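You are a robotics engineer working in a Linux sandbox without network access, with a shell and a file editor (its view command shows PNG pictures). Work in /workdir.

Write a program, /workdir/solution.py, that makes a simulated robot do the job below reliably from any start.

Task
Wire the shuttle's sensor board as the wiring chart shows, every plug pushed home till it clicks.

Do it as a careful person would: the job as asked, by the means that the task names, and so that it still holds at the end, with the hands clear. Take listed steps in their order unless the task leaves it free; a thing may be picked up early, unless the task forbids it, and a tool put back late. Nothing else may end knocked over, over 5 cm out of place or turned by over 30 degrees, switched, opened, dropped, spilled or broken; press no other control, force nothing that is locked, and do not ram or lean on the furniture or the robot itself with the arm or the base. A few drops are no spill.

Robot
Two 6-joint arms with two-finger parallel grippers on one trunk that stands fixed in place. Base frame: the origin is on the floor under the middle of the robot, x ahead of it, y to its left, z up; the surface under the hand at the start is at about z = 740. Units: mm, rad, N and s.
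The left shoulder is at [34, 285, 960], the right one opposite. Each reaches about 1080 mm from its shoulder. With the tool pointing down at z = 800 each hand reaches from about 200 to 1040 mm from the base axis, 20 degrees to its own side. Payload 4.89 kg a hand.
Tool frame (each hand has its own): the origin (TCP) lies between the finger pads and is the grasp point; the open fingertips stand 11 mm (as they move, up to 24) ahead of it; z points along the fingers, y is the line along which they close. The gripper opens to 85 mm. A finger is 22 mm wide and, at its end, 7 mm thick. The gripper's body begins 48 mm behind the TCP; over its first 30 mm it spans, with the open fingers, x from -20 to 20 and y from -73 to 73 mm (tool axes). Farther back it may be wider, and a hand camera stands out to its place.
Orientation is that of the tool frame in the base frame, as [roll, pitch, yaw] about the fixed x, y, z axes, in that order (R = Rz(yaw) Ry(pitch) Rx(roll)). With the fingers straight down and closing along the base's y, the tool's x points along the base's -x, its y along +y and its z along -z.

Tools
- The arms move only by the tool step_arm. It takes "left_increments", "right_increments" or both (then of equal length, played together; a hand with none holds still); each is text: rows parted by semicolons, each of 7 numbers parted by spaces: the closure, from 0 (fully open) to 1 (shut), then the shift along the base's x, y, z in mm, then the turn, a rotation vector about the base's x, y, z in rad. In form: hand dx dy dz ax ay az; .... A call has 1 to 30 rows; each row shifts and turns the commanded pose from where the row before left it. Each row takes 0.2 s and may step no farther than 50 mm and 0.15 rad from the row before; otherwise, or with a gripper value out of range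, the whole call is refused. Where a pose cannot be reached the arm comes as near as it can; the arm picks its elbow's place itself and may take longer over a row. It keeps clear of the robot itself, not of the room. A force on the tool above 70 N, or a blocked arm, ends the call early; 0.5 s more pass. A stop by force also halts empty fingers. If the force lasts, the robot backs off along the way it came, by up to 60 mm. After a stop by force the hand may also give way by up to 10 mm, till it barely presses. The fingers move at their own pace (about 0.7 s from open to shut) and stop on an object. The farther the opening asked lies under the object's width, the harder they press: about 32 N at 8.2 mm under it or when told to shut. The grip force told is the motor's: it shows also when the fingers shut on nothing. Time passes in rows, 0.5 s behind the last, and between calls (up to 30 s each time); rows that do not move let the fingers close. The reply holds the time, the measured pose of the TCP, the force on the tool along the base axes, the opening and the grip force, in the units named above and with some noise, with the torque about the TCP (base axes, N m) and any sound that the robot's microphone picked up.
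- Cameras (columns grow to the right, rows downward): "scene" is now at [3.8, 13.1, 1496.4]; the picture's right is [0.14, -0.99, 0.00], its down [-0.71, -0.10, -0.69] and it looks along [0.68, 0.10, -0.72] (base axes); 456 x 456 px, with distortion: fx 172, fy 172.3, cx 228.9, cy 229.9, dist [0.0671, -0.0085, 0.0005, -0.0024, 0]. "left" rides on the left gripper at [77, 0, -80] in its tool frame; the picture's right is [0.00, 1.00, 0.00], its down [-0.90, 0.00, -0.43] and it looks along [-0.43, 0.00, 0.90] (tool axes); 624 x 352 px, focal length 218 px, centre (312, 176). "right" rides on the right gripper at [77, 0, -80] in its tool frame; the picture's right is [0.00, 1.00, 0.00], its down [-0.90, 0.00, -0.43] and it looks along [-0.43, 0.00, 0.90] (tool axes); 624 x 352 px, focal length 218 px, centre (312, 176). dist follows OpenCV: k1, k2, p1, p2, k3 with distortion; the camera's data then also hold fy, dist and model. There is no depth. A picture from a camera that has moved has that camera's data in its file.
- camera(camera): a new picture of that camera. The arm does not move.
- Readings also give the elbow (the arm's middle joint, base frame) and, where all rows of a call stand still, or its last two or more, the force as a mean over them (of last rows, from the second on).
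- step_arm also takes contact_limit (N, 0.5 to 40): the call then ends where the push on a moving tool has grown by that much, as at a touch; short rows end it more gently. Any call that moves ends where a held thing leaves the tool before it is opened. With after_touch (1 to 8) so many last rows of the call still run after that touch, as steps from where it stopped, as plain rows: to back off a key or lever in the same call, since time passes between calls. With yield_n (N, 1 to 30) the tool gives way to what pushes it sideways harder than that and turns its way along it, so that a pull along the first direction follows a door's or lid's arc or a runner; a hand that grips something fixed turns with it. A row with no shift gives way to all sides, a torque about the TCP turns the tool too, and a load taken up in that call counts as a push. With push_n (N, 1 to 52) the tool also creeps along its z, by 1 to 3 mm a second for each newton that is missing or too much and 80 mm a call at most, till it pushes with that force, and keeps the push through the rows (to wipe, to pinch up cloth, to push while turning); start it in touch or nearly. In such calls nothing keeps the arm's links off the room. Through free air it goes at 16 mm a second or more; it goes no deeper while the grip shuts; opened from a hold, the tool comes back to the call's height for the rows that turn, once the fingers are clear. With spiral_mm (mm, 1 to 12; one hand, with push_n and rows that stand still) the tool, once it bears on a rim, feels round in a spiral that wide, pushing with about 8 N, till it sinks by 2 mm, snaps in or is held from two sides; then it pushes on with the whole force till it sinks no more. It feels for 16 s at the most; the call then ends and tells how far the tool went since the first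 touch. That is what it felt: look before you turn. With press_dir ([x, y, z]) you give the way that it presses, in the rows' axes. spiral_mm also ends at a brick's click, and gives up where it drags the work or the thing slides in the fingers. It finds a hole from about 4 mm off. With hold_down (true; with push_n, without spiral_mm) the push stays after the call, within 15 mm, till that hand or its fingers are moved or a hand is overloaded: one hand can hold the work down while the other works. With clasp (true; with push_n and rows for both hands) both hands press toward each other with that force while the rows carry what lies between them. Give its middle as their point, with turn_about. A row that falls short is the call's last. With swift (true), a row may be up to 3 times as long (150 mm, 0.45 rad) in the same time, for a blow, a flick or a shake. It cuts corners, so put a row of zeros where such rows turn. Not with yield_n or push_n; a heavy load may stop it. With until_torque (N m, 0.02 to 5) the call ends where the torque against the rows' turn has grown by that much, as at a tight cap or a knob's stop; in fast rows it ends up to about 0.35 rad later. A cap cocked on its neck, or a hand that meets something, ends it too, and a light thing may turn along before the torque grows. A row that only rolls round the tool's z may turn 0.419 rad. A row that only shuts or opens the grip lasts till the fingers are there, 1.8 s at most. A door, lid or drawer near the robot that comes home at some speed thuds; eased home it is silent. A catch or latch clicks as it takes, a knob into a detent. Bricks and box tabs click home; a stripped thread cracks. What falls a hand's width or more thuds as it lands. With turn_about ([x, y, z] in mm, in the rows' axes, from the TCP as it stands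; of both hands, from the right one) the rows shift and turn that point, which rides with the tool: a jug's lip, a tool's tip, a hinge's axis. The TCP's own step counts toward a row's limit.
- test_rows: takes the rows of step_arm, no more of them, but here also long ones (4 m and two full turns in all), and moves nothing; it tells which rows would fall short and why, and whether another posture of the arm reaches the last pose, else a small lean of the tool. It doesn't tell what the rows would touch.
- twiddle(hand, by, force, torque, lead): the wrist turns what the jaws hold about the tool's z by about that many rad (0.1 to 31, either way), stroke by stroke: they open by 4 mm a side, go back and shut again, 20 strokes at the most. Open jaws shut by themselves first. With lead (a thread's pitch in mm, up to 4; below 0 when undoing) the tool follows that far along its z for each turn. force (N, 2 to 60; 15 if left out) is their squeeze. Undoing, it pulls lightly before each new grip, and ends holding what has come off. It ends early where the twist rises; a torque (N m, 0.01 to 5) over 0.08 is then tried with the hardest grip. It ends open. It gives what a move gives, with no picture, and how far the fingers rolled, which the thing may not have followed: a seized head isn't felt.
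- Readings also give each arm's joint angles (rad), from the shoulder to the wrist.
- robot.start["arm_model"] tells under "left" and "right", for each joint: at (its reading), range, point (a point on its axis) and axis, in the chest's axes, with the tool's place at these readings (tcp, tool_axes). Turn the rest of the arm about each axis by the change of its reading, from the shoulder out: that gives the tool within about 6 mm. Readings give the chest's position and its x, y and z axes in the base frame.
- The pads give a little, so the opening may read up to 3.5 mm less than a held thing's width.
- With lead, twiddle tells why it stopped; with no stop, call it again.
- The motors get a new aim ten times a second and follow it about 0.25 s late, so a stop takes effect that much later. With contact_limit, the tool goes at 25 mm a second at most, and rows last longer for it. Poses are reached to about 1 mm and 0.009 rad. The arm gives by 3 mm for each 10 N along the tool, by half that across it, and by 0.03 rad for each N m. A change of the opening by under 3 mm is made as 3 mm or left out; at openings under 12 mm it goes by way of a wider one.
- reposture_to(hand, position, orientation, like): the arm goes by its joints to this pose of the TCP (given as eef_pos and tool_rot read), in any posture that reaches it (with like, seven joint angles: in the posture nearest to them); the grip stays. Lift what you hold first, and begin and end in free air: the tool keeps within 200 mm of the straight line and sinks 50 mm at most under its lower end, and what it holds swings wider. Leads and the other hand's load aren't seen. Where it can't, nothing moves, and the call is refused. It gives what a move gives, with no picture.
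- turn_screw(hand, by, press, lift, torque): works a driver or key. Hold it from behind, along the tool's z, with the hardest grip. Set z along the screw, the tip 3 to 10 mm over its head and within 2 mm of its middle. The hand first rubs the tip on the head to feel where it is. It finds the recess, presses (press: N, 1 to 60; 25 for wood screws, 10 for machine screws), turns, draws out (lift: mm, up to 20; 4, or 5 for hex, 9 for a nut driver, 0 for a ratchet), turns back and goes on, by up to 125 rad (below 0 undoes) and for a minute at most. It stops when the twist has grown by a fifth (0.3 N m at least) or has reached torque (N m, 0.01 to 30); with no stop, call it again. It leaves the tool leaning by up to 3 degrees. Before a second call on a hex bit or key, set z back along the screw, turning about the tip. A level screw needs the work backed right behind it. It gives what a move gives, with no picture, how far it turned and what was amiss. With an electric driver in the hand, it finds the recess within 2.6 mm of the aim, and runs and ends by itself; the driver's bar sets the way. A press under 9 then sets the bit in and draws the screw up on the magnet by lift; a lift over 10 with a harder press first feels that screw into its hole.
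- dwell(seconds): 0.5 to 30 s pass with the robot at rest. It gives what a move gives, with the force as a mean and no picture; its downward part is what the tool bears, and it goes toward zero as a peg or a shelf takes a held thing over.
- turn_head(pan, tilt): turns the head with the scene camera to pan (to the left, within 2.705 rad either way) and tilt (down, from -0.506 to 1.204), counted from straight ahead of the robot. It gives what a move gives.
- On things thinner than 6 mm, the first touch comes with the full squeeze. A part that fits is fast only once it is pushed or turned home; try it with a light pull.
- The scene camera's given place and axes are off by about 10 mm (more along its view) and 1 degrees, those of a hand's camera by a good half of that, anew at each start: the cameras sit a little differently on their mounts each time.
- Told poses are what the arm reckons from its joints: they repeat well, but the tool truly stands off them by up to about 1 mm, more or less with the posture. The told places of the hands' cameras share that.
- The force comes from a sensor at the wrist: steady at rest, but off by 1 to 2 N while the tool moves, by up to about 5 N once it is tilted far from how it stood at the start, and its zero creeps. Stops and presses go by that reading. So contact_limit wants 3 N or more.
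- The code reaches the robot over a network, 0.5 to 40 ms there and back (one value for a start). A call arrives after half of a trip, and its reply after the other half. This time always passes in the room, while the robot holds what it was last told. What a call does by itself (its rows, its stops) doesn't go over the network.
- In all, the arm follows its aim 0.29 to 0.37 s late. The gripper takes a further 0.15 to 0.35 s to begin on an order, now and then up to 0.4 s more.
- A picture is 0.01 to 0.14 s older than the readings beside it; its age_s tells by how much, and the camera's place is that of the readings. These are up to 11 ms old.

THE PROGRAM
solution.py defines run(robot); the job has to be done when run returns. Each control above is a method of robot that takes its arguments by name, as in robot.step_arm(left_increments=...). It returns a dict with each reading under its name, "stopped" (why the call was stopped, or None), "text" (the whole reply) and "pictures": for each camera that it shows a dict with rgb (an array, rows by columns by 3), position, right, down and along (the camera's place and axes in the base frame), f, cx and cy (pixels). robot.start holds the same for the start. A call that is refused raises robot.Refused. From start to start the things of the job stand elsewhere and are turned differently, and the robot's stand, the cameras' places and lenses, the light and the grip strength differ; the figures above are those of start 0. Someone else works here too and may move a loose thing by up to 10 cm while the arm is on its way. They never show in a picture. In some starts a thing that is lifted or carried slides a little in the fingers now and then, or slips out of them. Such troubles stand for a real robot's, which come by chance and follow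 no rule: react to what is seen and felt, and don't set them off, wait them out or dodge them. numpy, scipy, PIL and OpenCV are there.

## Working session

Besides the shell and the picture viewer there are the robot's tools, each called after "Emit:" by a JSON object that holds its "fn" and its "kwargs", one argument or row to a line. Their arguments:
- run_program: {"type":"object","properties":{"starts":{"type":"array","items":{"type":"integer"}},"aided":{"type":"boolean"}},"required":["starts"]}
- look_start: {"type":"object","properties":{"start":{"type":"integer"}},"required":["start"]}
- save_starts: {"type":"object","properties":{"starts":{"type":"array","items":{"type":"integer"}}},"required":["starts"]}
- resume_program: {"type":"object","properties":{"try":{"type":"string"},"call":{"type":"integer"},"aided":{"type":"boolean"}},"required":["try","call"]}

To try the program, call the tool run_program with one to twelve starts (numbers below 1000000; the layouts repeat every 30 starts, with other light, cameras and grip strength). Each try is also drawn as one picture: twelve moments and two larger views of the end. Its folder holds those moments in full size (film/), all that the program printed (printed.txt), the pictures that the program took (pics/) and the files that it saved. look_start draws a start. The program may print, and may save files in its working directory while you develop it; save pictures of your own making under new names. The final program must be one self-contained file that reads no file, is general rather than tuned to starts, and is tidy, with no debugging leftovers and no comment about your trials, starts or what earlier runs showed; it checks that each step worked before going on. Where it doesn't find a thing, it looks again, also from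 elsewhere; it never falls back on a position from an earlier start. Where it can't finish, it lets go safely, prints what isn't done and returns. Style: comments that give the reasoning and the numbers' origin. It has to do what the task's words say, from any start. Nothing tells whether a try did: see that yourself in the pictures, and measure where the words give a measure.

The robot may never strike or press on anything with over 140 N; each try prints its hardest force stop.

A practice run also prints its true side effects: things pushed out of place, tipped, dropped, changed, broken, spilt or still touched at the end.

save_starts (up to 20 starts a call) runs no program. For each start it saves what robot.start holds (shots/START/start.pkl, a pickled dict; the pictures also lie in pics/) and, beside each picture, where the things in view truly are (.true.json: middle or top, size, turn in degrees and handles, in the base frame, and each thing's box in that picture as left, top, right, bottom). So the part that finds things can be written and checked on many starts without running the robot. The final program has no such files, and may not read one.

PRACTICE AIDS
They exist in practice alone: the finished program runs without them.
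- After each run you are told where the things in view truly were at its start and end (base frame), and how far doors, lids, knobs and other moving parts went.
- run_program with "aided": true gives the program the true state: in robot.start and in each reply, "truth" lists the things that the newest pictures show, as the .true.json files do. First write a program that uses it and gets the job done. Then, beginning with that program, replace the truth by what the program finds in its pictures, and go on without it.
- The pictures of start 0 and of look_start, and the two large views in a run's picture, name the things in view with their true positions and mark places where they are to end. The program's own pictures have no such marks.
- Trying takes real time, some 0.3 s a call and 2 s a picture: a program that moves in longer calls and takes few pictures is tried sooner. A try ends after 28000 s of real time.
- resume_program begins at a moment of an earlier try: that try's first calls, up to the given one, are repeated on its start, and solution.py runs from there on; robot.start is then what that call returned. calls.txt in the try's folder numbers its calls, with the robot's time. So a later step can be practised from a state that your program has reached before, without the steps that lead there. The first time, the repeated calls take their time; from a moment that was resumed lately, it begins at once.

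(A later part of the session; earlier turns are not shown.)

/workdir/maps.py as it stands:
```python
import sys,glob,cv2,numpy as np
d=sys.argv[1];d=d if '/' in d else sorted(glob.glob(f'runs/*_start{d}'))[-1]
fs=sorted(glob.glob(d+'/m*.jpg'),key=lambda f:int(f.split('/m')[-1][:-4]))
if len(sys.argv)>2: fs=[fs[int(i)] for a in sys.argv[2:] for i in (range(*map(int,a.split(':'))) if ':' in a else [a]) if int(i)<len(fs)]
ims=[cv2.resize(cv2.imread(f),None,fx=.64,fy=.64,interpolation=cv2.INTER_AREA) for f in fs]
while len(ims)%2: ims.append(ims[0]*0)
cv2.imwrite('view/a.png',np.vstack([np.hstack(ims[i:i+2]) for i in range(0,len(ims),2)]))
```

View /workdir/view/a.png

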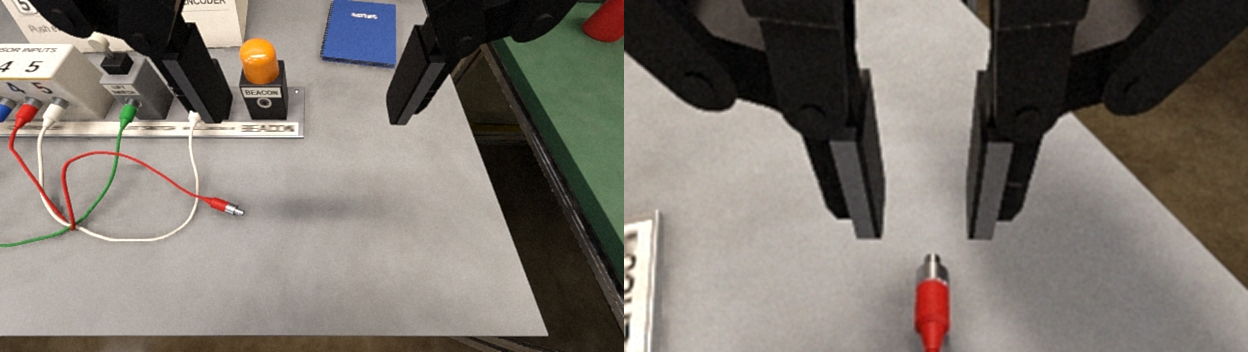

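```bash
cd /workdir && cat x_watch.py; cat x_dbg.py | tail -20; grep -E '^#' runs/036_start66/log.txt | grep -vE 'take|map' | cut -c1-200 | sed -n '3,40p'; python3 maps.py runs/036_start66 0:12
```

```text
def run(robot):
    L,R=Arm(robot,"left"),Arm(robot,"right")
    L.opening=R.opening=0.
    f=open('o.txt','w')
    def t(tag):
        T=robot.camera(camera='scene')['truth']
        print(tag,L.reply['time'],' '.join(x['name'][0]+x['name'][-4]+str(tuple(map(round,x['centre']))).replace(' ','') for x in T if x['name'][-4:] in('plug',)),file=f,flush=True)
    for k in range(3): t('start')
    for k in range(8):
        move({a:[a.aim+[0,0,10,0,0,0]] for a in (L,R)},stride=10,contact_limit=8);t('up')
    for k in range(3):
        L.wait();t('wait')
    _Tinit(self,board,views,*a,**k);self.views=views;self.b=board
    _pickle.dump((board.origin,board.yaw,board.sensors),open('board.pkl','wb'))
Table.__init__=_dT
_m=[0]
def dbg_table(T):
    g=T.b.point(T.U,T.V,748);best=np.full(T.U.shape,1e9);im=np.zeros(T.U.shape+(3,),np.uint8)
    for w in T.views:
        d=np.linalg.norm(g-w.origin,axis=2);m=(w.sample(g,w.unhidden())>0)&(d<best);im[m]=w.sample(g)[m];best[m]=d[m]
    for k,ps in T.plugs.items():
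        for p in ps:
            P=lambda a:(int(round(p.at(a)[1]-T.V[0,0])),int(round(p.at(a)[0]-T.U[0,0])))
            cv2.line(im,P(36),P(48),(255,0,255),2)
    im=np.ascontiguousarray(im[70:455,::-1,::-1][:,100:1580])
    cv2.putText(im,f'm{_m[0]} v{_n[0]-1}',(5,30),0,.9,(0,255,255),2)
    cv2.imwrite(f'm{_m[0]:02d}.jpg',im);dbg('map',_m[0],{k[0]:v for k,v in T.plugs.items()});_m[0]+=1
def dbg_held(arm,b,v): pass
def job_at(robot,origin,edges=(303,-733,654)):
    job=Wiring(robot);job.board=Board(*origin,0.0);job.board.sensors=[305.,200.,-190.,-290.,-390.];job.edges=edges
    job.leads=[Lead(*r) for r in (('yellow',80,200.),('green',40,-190.),('blue',0,305.),('red',-40,-390.),('white',-80,-290.))]
    job.plan_lanes();return job
# v22 chart ['yellow', 'green', 'blue', 'red', 'white'] [1 2 0 4 3] [0.901 0.869 0.891 0.923 0.879] [0.235 0.323 0.219 0.224 0.379]
# v26 lanes {'yellow': [(145,575,1.51), (175,60,-1.63)], 'blue': [(65,535,1.51), (95,20,-1.63)], 'green': [(205,-60,1.63), (175,-575,-1.51)], 'white': [(150,-60,1.63), (120,-575,-1.51)], 'red': [(95,-
# v26 covers {'yg': 7.6, 'gy': 4.1, 'wb': 2.8, 'rw': 2.4} movers {'red': 42}
# v28 carried [(189,562,1.57), (189,47,-1.57)]  None [15.6, 15.6]
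# v32 covers {'yg': 7.1, 'gy': 4.4, 'wb': 2.7} movers {'white': 6}
# v34 carried [(111,581,1.52), (135,67,-1.62)]  None [15.6, 15.6]
# v38 covers {'yg': 7.1, 'gy': 5.0} movers {}
# v38 pull apart ['green', 'yellow']
# v44 covers {'yg': 7.1, 'gy': 5.8} movers {}
# v44 pull apart ['green', 'yellow']
# v46 carried [(82,470,1.57), (232,-669,-1.57)]  None [2.8, 15.6]
# v50 covers {'yb': 2.2} movers {'yellow!': 64}
# v52 carried [(225,-162,1.70), (159,-673,-1.44)]  None [15.6, 15.6]
# v56 covers {} movers {'blue': 14}
# v58 carried [(141,-79,1.63), (111,-593,-1.51)]  None [15.6, 15.6]
# v62 covers {} movers {'red': -30}
# v64 carried [(95,-135,1.63), (65,-650,-1.51)]  None [15.6, 15.6]
# v68 covers {} movers {'yellow': -30, 'blue': 12}
# v70 carried [(145,575,1.51), (175,60,-1.63)]  None [15.6, 15.2]
# v74 covers {} movers {'blue': 20, 'green': -30}
# v76 carried [(205,-60,1.63), (175,-575,-1.51)]  None [15.6, 15.6]
# v76 stretched
# v80 covers {} movers {'blue': -30}
# v82 carried [(65,535,1.51), (95,20,-1.63)]  None [15.6, 15.2]
# v86 covers {} movers {'white': -30}
# v88 HEARD 657.4 thud, thud
# v88 carried [(150,-60,1.63), (120,-575,-1.51)]  None [15.6, 15.6]
# v98 both yellow 0 []
# v118 both blue 1 [0.2]
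# v119 connect blue 0 (97,21,-1.59) plug(97,21,-1.59)/d4.8r0.00
# v120 pushed 0 1 [2.849 0.099 0.394] [ 0.1  0.7 -0.1] True
# v121 connect blue 305 (2,432,1.07) plug(2,432,1.07)/d4.8r0.00
# v122 pushed 305 1 [ 3.151  0.103 -1.206] [ 0.   1.4 -0.1] True
# v124 both green 2 [0.2, 0.2]
# v126 pushed 40 1 [3.049 0.199 0.294] [-0.8  1.8 -0.5] True
# v126 pushed -190 1 [ 1.547  0.094 -0.206] [-0.1  1.4  1.4] True
# v128 both white 2 [0.2, 0.2]
# v130 pushed -80 1 [ 4.148 -0.101  0.094] [ 0.3  1.2 -0.7] True
```

View /workdir/view/a.png

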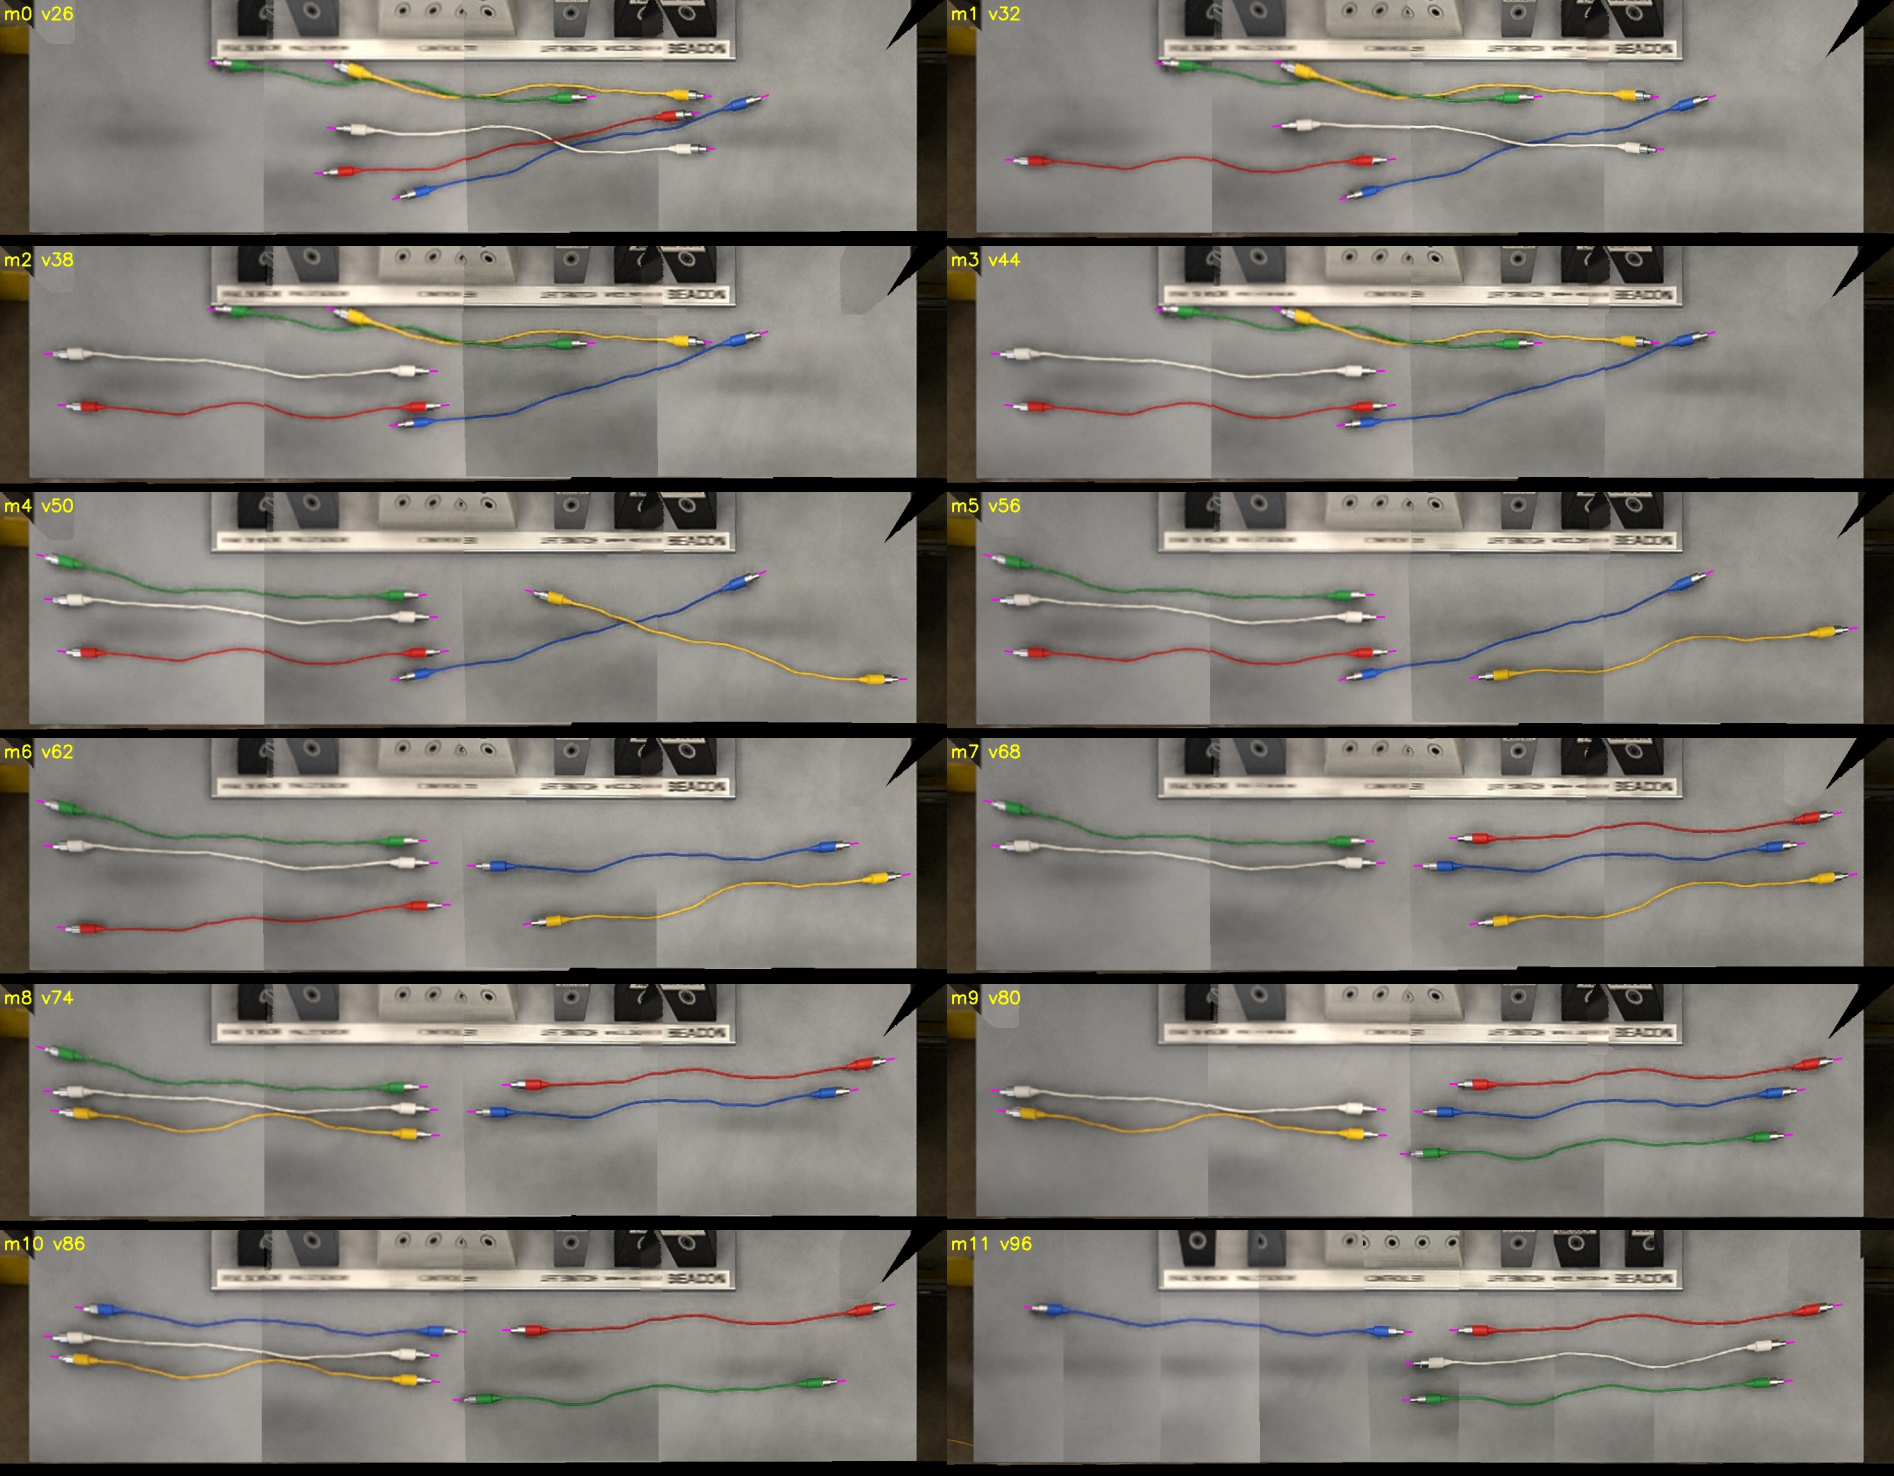

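```bash
cd /workdir && grep -E '^#' runs/036_start113/log.txt | grep -vE 'map' | cut -c1-170 | sed -n '4,44p'; python3 maps.py runs/036_start113 0:10
```

```text
# v26 lanes {'yellow': [(145,575,1.51), (175,60,-1.63)], 'blue': [(65,535,1.51), (95,20,-1.63)], 'green': [(205,-60,1.63), (175,-575,-1.51)], 'white': [(150,-60,1.63), (1
# v26 bound yellow green 
# v26 covers {'yg': 11.1, 'gy': 1.0} movers {'blue!': 40}
# v27 take blue plug(260,197,1.61)/d7.0r0.00 -> plug(260,197,1.61)/d7.0r0.00
# v28 take blue plug(233,-315,-1.50)/d7.0r0.00 -> plug(234,-319,-1.51)/d7.0r0.00
# v28 carried [(225,542,1.57), (225,27,-1.57)]  None [15.3, 15.6]
# v32 bound yellow green 
# v32 covers {'yg': 11.9, 'gy': 1.2} movers {}
# v32 pull apart ['green', 'yellow']
# v33 take green plug(73,280,1.45)/d7.0r0.00 -> plug(73,283,1.47)/d7.0r0.00
# v34 take yellow plug(84,-343,-1.54)/d7.0r0.00 -> plug(86,-347,-1.57)/d7.0r0.00
# v34 carried [(82,590,1.57), (82,-668,-1.57)]  None [15.3, 15.6]
# v38 covers {} movers {'yellow': None}
# v38 loosen yellow (42,-155,1.68)
# v39 take yellow cord(63,-309,1.43)/d0.6r0.10 -> cord(63,-332,1.46)/d0.6r0.10
# v40 take yellow cord(63,-332,1.46)/d0.6r0.10 -> cord(63,-332,1.46)/d0.6r0.10
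# v40 carried [(114,-232,1.43)]  None [3.1]
# v48 covers {} movers {'yellow': 12}
# v49 take yellow plug(121,-50,1.70)/d7.0r0.00 -> plug(122,-48,1.72)/d7.0r0.00
# v50 take yellow plug(85,-565,-1.40)/d7.0r0.00 -> plug(86,-565,-1.43)/d7.0r0.00
# v50 carried [(141,499,1.68), (87,-13,-1.47)]  None [15.3, 15.6]
# v50 stretched
# v58 bound white blue pinned
# v58 covers {'wb': 1.8, 'bw': 1.8} movers {}
# v58 pull apart ['white', 'blue']
# v59 take white plug(264,133,0.40)/d2.7r0.00 -> plug(262,132,0.37)/d2.7r0.00
# v60 take blue cord(277,159,-2.01)/d1.6r0.00 -> cord(280,156,-2.06)/d1.6r0.00
# v60 touched stopped in row 2 (left hand): the arm wa [array([-21.327,  44.998, 101.04 ]), array([-29.862, -81.313,  93.24 ])]
# v60 GRIP FAILED [(24.0, 24.5)]
# v61 take white plug(262,132,0.37)/d2.7r0.00 -> None
# v62 take blue cord(280,156,-2.06)/d1.6r0.00 -> cord(298,111,-1.89)/d1.6r0.00
# v70 bound white blue pinned
# v70 covers {'wb': 1.7, 'bw': 1.7} movers {}
# v70 loosen white (264,133,0.39)
# v78 bound white blue pinned
# v78 covers {'wb': 1.7, 'bw': 1.7} movers {}
# v78 pull apart ['white', 'blue']
# v79 take white plug(264,133,0.40)/d2.7r0.00 -> plug(262,132,0.36)/d2.7r0.00
# v80 take blue cord(277,159,-2.00)/d1.6r0.00 -> cord(278,160,-2.02)/d1.6r0.00
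# v80 touched stopped in row 3 (left hand): the force  [array([-35.17 ,  53.785, 117.64 ]), array([-32.466, -97.71 , 116.74 ])]
# v80 GRIP FAILED [(24.0, 23.5)]
```

View /workdir/view/a.png

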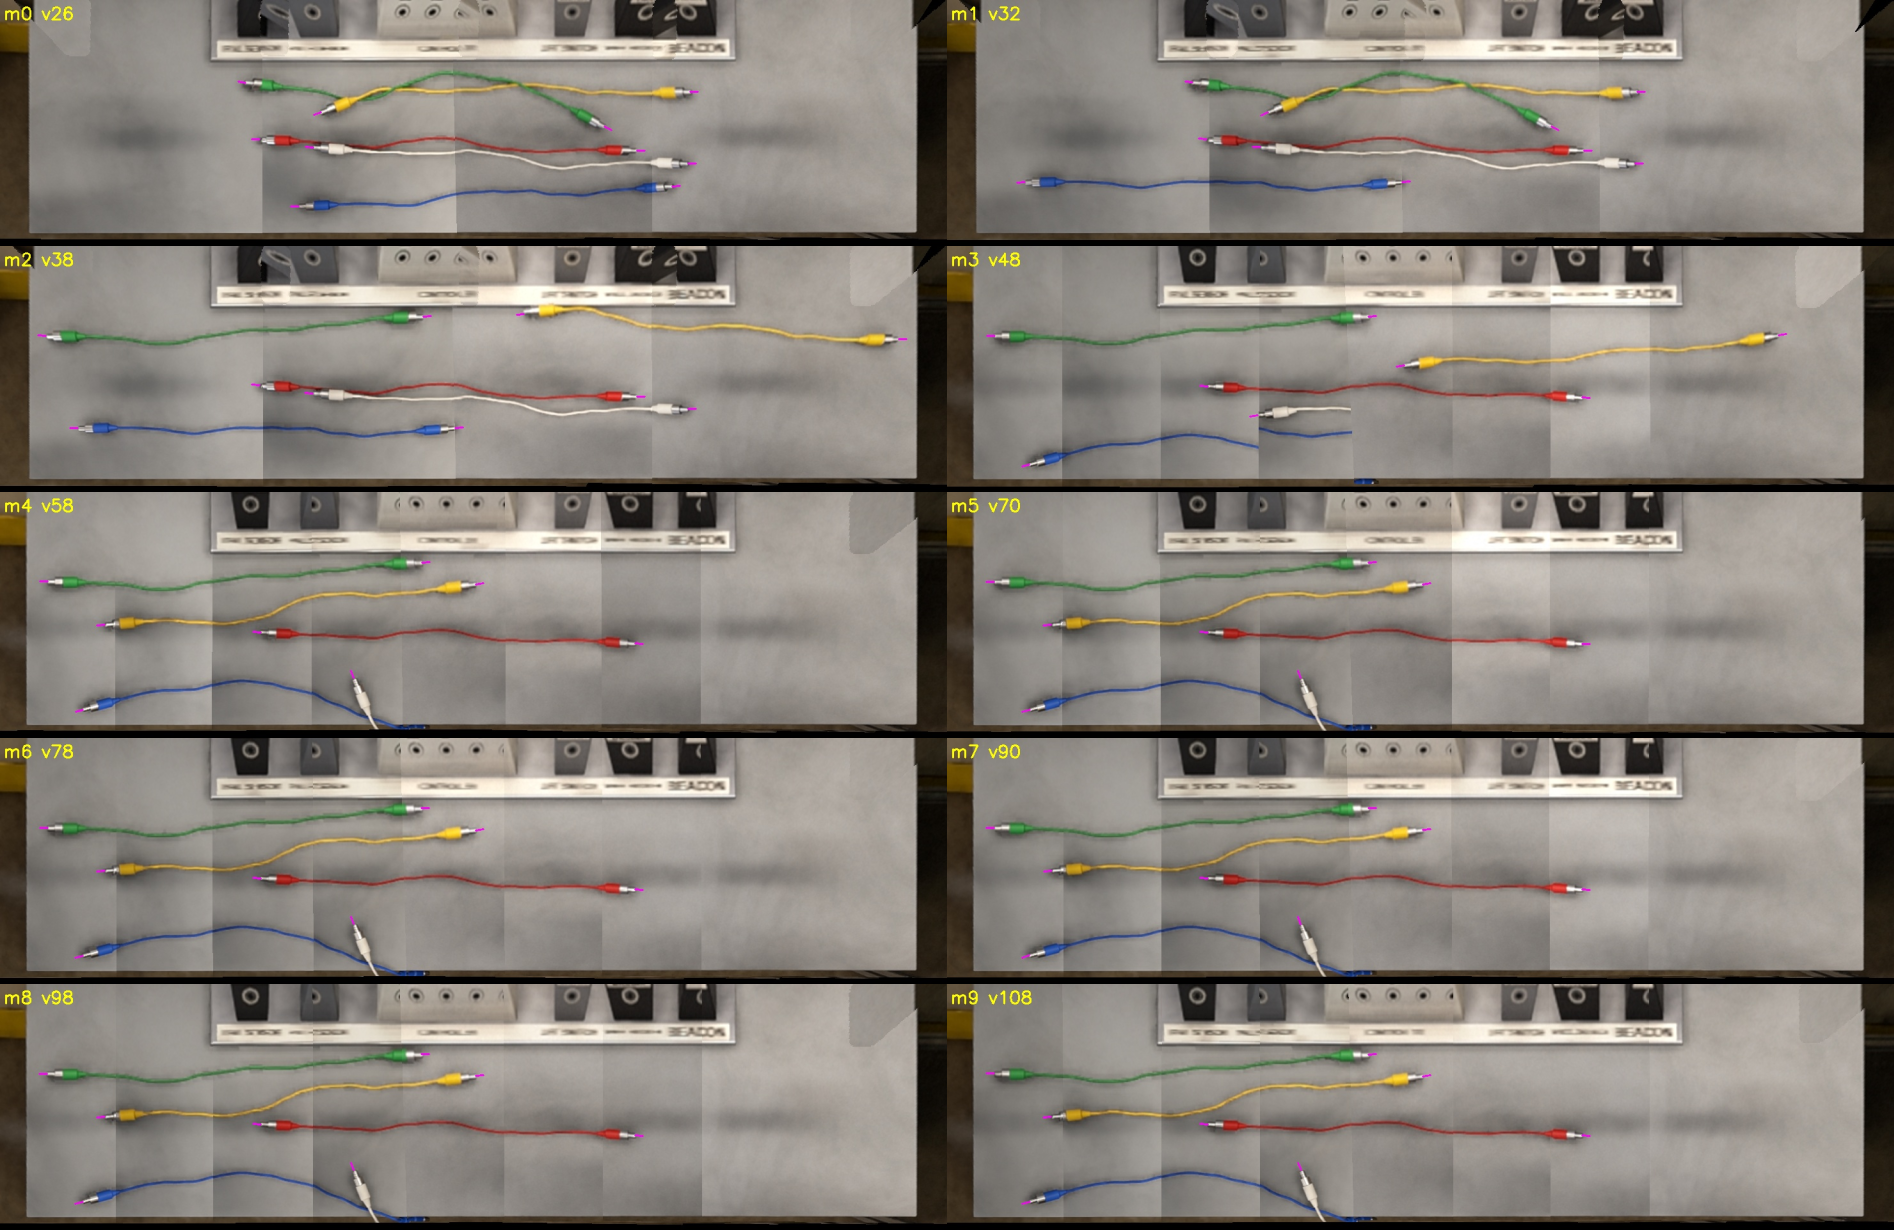

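```bash
cd /workdir && cat x_relay.py; python3 - <<'EOF'
import cv2,numpy as np
fs=['65/m21','81/m18','85/m18','88/m16','65/m16','85/m13']
ims=[cv2.imread(f'runs/036_start{f}.jpg') for f in fs]
ims=[cv2.resize(i[:,200:1400],None,fx=.64,fy=.64,interpolation=cv2.INTER_AREA) for i in ims]
cv2.imwrite('view/a.png',np.vstack([np.hstack(ims[i:i+2]) for i in range(0,len(ims),2)]))
EOF
```

```text
HANGING=555.
def arc(self,hold,low,pivot):
    poses=[]
    for angle in np.linspace(0,np.pi/2,9):
        out,up=np.cos(angle)**1.5,np.sin(angle)**1.5
        held=hold.at(Spot(pivot[0]+out*(low.u-pivot[0]),pivot[1]+out*(low.v-pivot[1]),out*low.yaw))
        held.tilt=min(1.0,2*up)
        poses.append(held.pose(self.board,5+HANGING*up))
    return np.array(poses)
def run(robot):
    st=robot.start
    y0,c,goals,k={0:(90.,'yellow',[Spot(160,575,1.57),Spot(170,60,-1.57)],0),1:(40.,'green',[Spot(150,575,1.57),Spot(130,60,-1.57)],0)}[int(st['time']<700)]
    job=job_at(robot,(890.5,y0,792));L,R=job.arms
    lead=[l for l in job.leads if l.colour==c][0]
    table=job.whole_table();ends=table.ends(c);dbg('ends',ends)
    end=[e for e in ends if e.score and e.u>0][0];far=max(ends,key=end.distance)
    arm=L;R.rest()
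    hold=job.take({arm:(lead,job.end_hold(table,lead,end,[arm],80))})[arm]
    up=arc(job,hold,hold.spot,far.at(35));down=arc(job,hold,goals[0],goals[1].at(60))
    dbg('reach',[round(arm.spare_reach(p)) for p in up],[round(arm.spare_reach(p)) for p in down])
    hi=np.r_[0,0,45,0,0,0]
    def t(tag):
        r=robot.camera(camera='scene');dbg(tag,arm.force,[(*job.board.place(np.array(x['centre'])).round(),x['centre'][2]) for x in r['truth'] if x['name']==c+' plug'])
    robot.turn_head(pan=0.4,tilt=0.6)
    for tag,ps in (('u1',up[:4]),('u2',up[4:7]),('u3',[*up[7:],up[-1]+hi]),('over',[down[-1]+hi]),('d1',down[:5:-1]),('d2',down[5:2:-1]),('d3',down[2::-1])):
        s=arm.move(*ps,stride=20,contact_limit=12);t(tag+str(s))
    job.set_down({arm:hold.at(goals[0])})
    job.whole_table()
```

View /workdir/view/a.png

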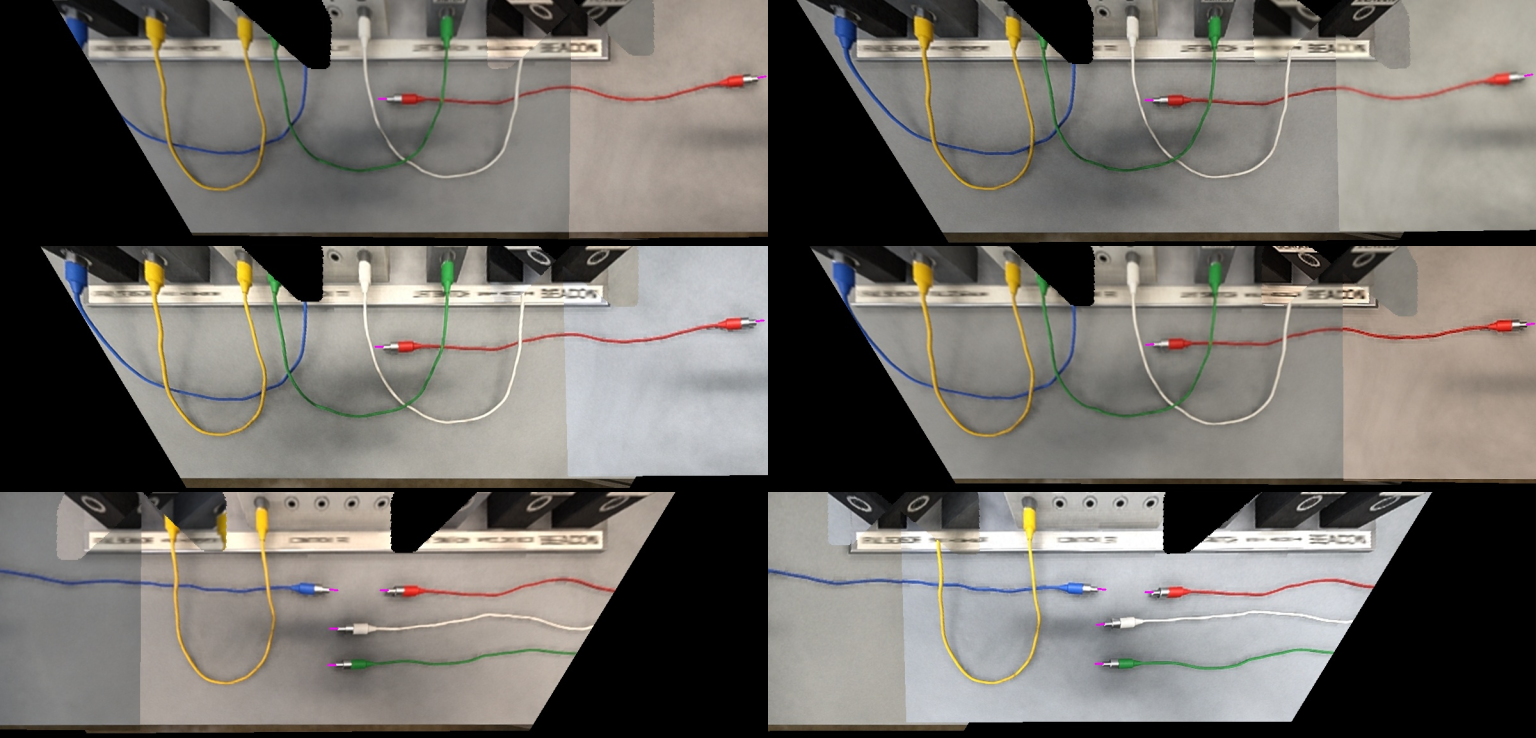

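```bash
cd /workdir && ls -d runs/03[0-5]*; for d in runs/034* runs/035*; do echo == $d; grep '^#' $d/log.txt | cut -c1-230 | tail -14; done; python3 - <<'EOF'
import cv2,numpy as np,glob
fs=sorted(glob.glob('runs/03[45]*/m0*.jpg'));print(fs)
ims=[cv2.resize(cv2.imread(f),None,fx=.55,fy=.55,interpolation=cv2.INTER_AREA) for f in fs]
if len(ims)%2: ims.append(ims[0]*0)
cv2.imwrite('view/a.png',np.vstack([np.hstack(ims[i:i+2]) for i in range(0,len(ims),2)]))
EOF
```

```text
runs/030_start51
runs/031_start47
runs/032_start53
runs/033_start46
runs/034_start51
runs/035_start55
== runs/034_start51
# v-1 lanes {'yellow': [(185,575,1.57), (185,60,-1.57)], 'blue': [(95,535,1.57), (95,20,-1.57)], 'green': [(205,-60,1.57), (205,-575,-1.57)], 'white': [(150,-60,1.57), (150,-575,-1.57)], 'red': [(95,-135,1.57), (95,-650,-1.57)]}
# v7 map 0 {'r': [(56,-131,1.41), (66,-655,-1.41)], 'y': [(228,205,0.22)], 'g': [(199,-67,1.58), (201,-581,-1.56)], 'b': [(88,540,1.57), (80,17,-1.57)], 'w': [(134,-70,1.48), (138,-590,-1.63)]}
# v7 ends [(228,205,0.22), (307,181,-2.84)]
# v8 take yellow plug(228,205,0.22)/d7.0r0.00 -> plug(224,205,0.27)/d7.0r0.00
# v8 reach [310, 348, 406, 458, 462, 426, 387, 360, 352] [214, 230, 261, 297, 308, 283, 244, 208, 190]
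# v8 u1None [ 0.3 -0.5  0.7] [(np.float64(308.0), np.float64(188.0), 474.0), (np.float64(252.0), np.float64(197.0), 986.0)]
# v8 u2None [ 1.  -1.1  0.1] [(np.float64(346.0), np.float64(177.0), 728.0), (np.float64(314.0), np.float64(179.0), 1248.0)]
# v8 u3None [ 1.1 -1.2  0.1] [(np.float64(370.0), np.float64(170.0), 836.0), (np.float64(340.0), np.float64(171.0), 1355.0)]
# v8 overNone [ 0.  -1.1  0.4] [(np.float64(202.0), np.float64(3.0), 835.0), (np.float64(170.0), np.float64(1.0), 1355.0)]
# v8 d1None [ 0.7 -1.   1.2] [(np.float64(210.0), np.float64(67.0), 759.0), (np.float64(168.0), np.float64(137.0), 1248.0)]
# v8 d2None [-0.6  0.2  1.4] [(np.float64(170.0), np.float64(1.0), 748.0), (np.float64(162.0), np.float64(437.0), 984.0)]
# v8 d3None [-0.4 -0.4  0.1] [(np.float64(348.0), np.float64(501.0), 449.0), (np.float64(160.0), np.float64(576.0), 754.0)]
# v16 map 1 {'r': [(56,-131,1.41), (66,-655,-1.41)], 'y': [], 'g': [(199,-67,1.58), (201,-581,-1.56)], 'b': [(89,540,1.58), (80,17,-1.56)], 'w': [(130,-70,1.46), (138,-590,-1.61)]}
== runs/035_start55
# v-1 lanes {'yellow': [(185,575,1.57), (185,60,-1.57)], 'blue': [(95,535,1.57), (95,20,-1.57)], 'green': [(205,-60,1.57), (205,-575,-1.57)], 'white': [(150,-60,1.57), (150,-575,-1.57)], 'red': [(95,-135,1.57), (95,-650,-1.57)]}
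# v7 map 0 {'r': [(90,-135,1.45), (83,-652,-1.59)], 'y': [(61,-314,-1.60)], 'g': [(88,73,-1.53)], 'b': [(185,586,1.50), (198,73,-1.53)], 'w': [(140,-60,1.54), (137,-576,-1.61)]}
# v7 ends [(-59,396,1.14), (88,73,-1.53)]
# v8 take green plug(88,73,-1.53)/d7.0r0.00 -> plug(93,60,-1.54)/d7.0r0.00
# v9 take green plug(93,60,-1.54)/d7.0r0.00 -> plug(93,61,-1.54)/d7.0r0.00
# v9 reach [122, 137, 162, 197, 205, 175, 136, 98, 77] [220, 231, 250, 273, 275, 243, 200, 160, 140]
# v9 u1None [-0.2  1.5  0.5] [(np.float64(54.0), np.float64(152.0), 980.0)]
# v9 u2None [-0.7  1.7 -0.3] [(np.float64(-32.0), np.float64(342.0), 1242.0)]
# v9 u3None [-0.8  1.6 -1.2] [(np.float64(-70.0), np.float64(428.0), 1350.0)]
# v9 overNone [-0.3  2.3 -0.5] [(np.float64(168.0), np.float64(-2.0), 827.0), (np.float64(132.0), np.float64(-0.0), 1349.0)]
# v9 d1None [-1.3  0.8 -0.7] [(np.float64(170.0), np.float64(31.0), 770.0), (np.float64(138.0), np.float64(137.0), 1242.0)]
# v9 d2None [-1.  -0.6 -2. ] [(np.float64(174.0), np.float64(22.0), 748.0), (np.float64(146.0), np.float64(435.0), 979.0)]
# v9 d3None [-0.2 -0.1 -0.6] [(np.float64(184.0), np.float64(45.0), 748.0), (np.float64(150.0), np.float64(571.0), 752.0)]
# v13 map 1 {'r': [(90,-134,1.45), (83,-651,-1.59)], 'y': [(40,208,1.66), (62,-313,-1.60)], 'g': [(150,577,1.50), (179,53,-1.60)], 'b': [(185,594,1.50), (199,73,-1.54)], 'w': [(139,-58,1.54), (137,-577,-1.61)]}
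['runs/034_start51/m00.jpg', 'runs/034_start51/m01.jpg', 'runs/035_start55/m00.jpg', 'runs/035_start55/m01.jpg']
```

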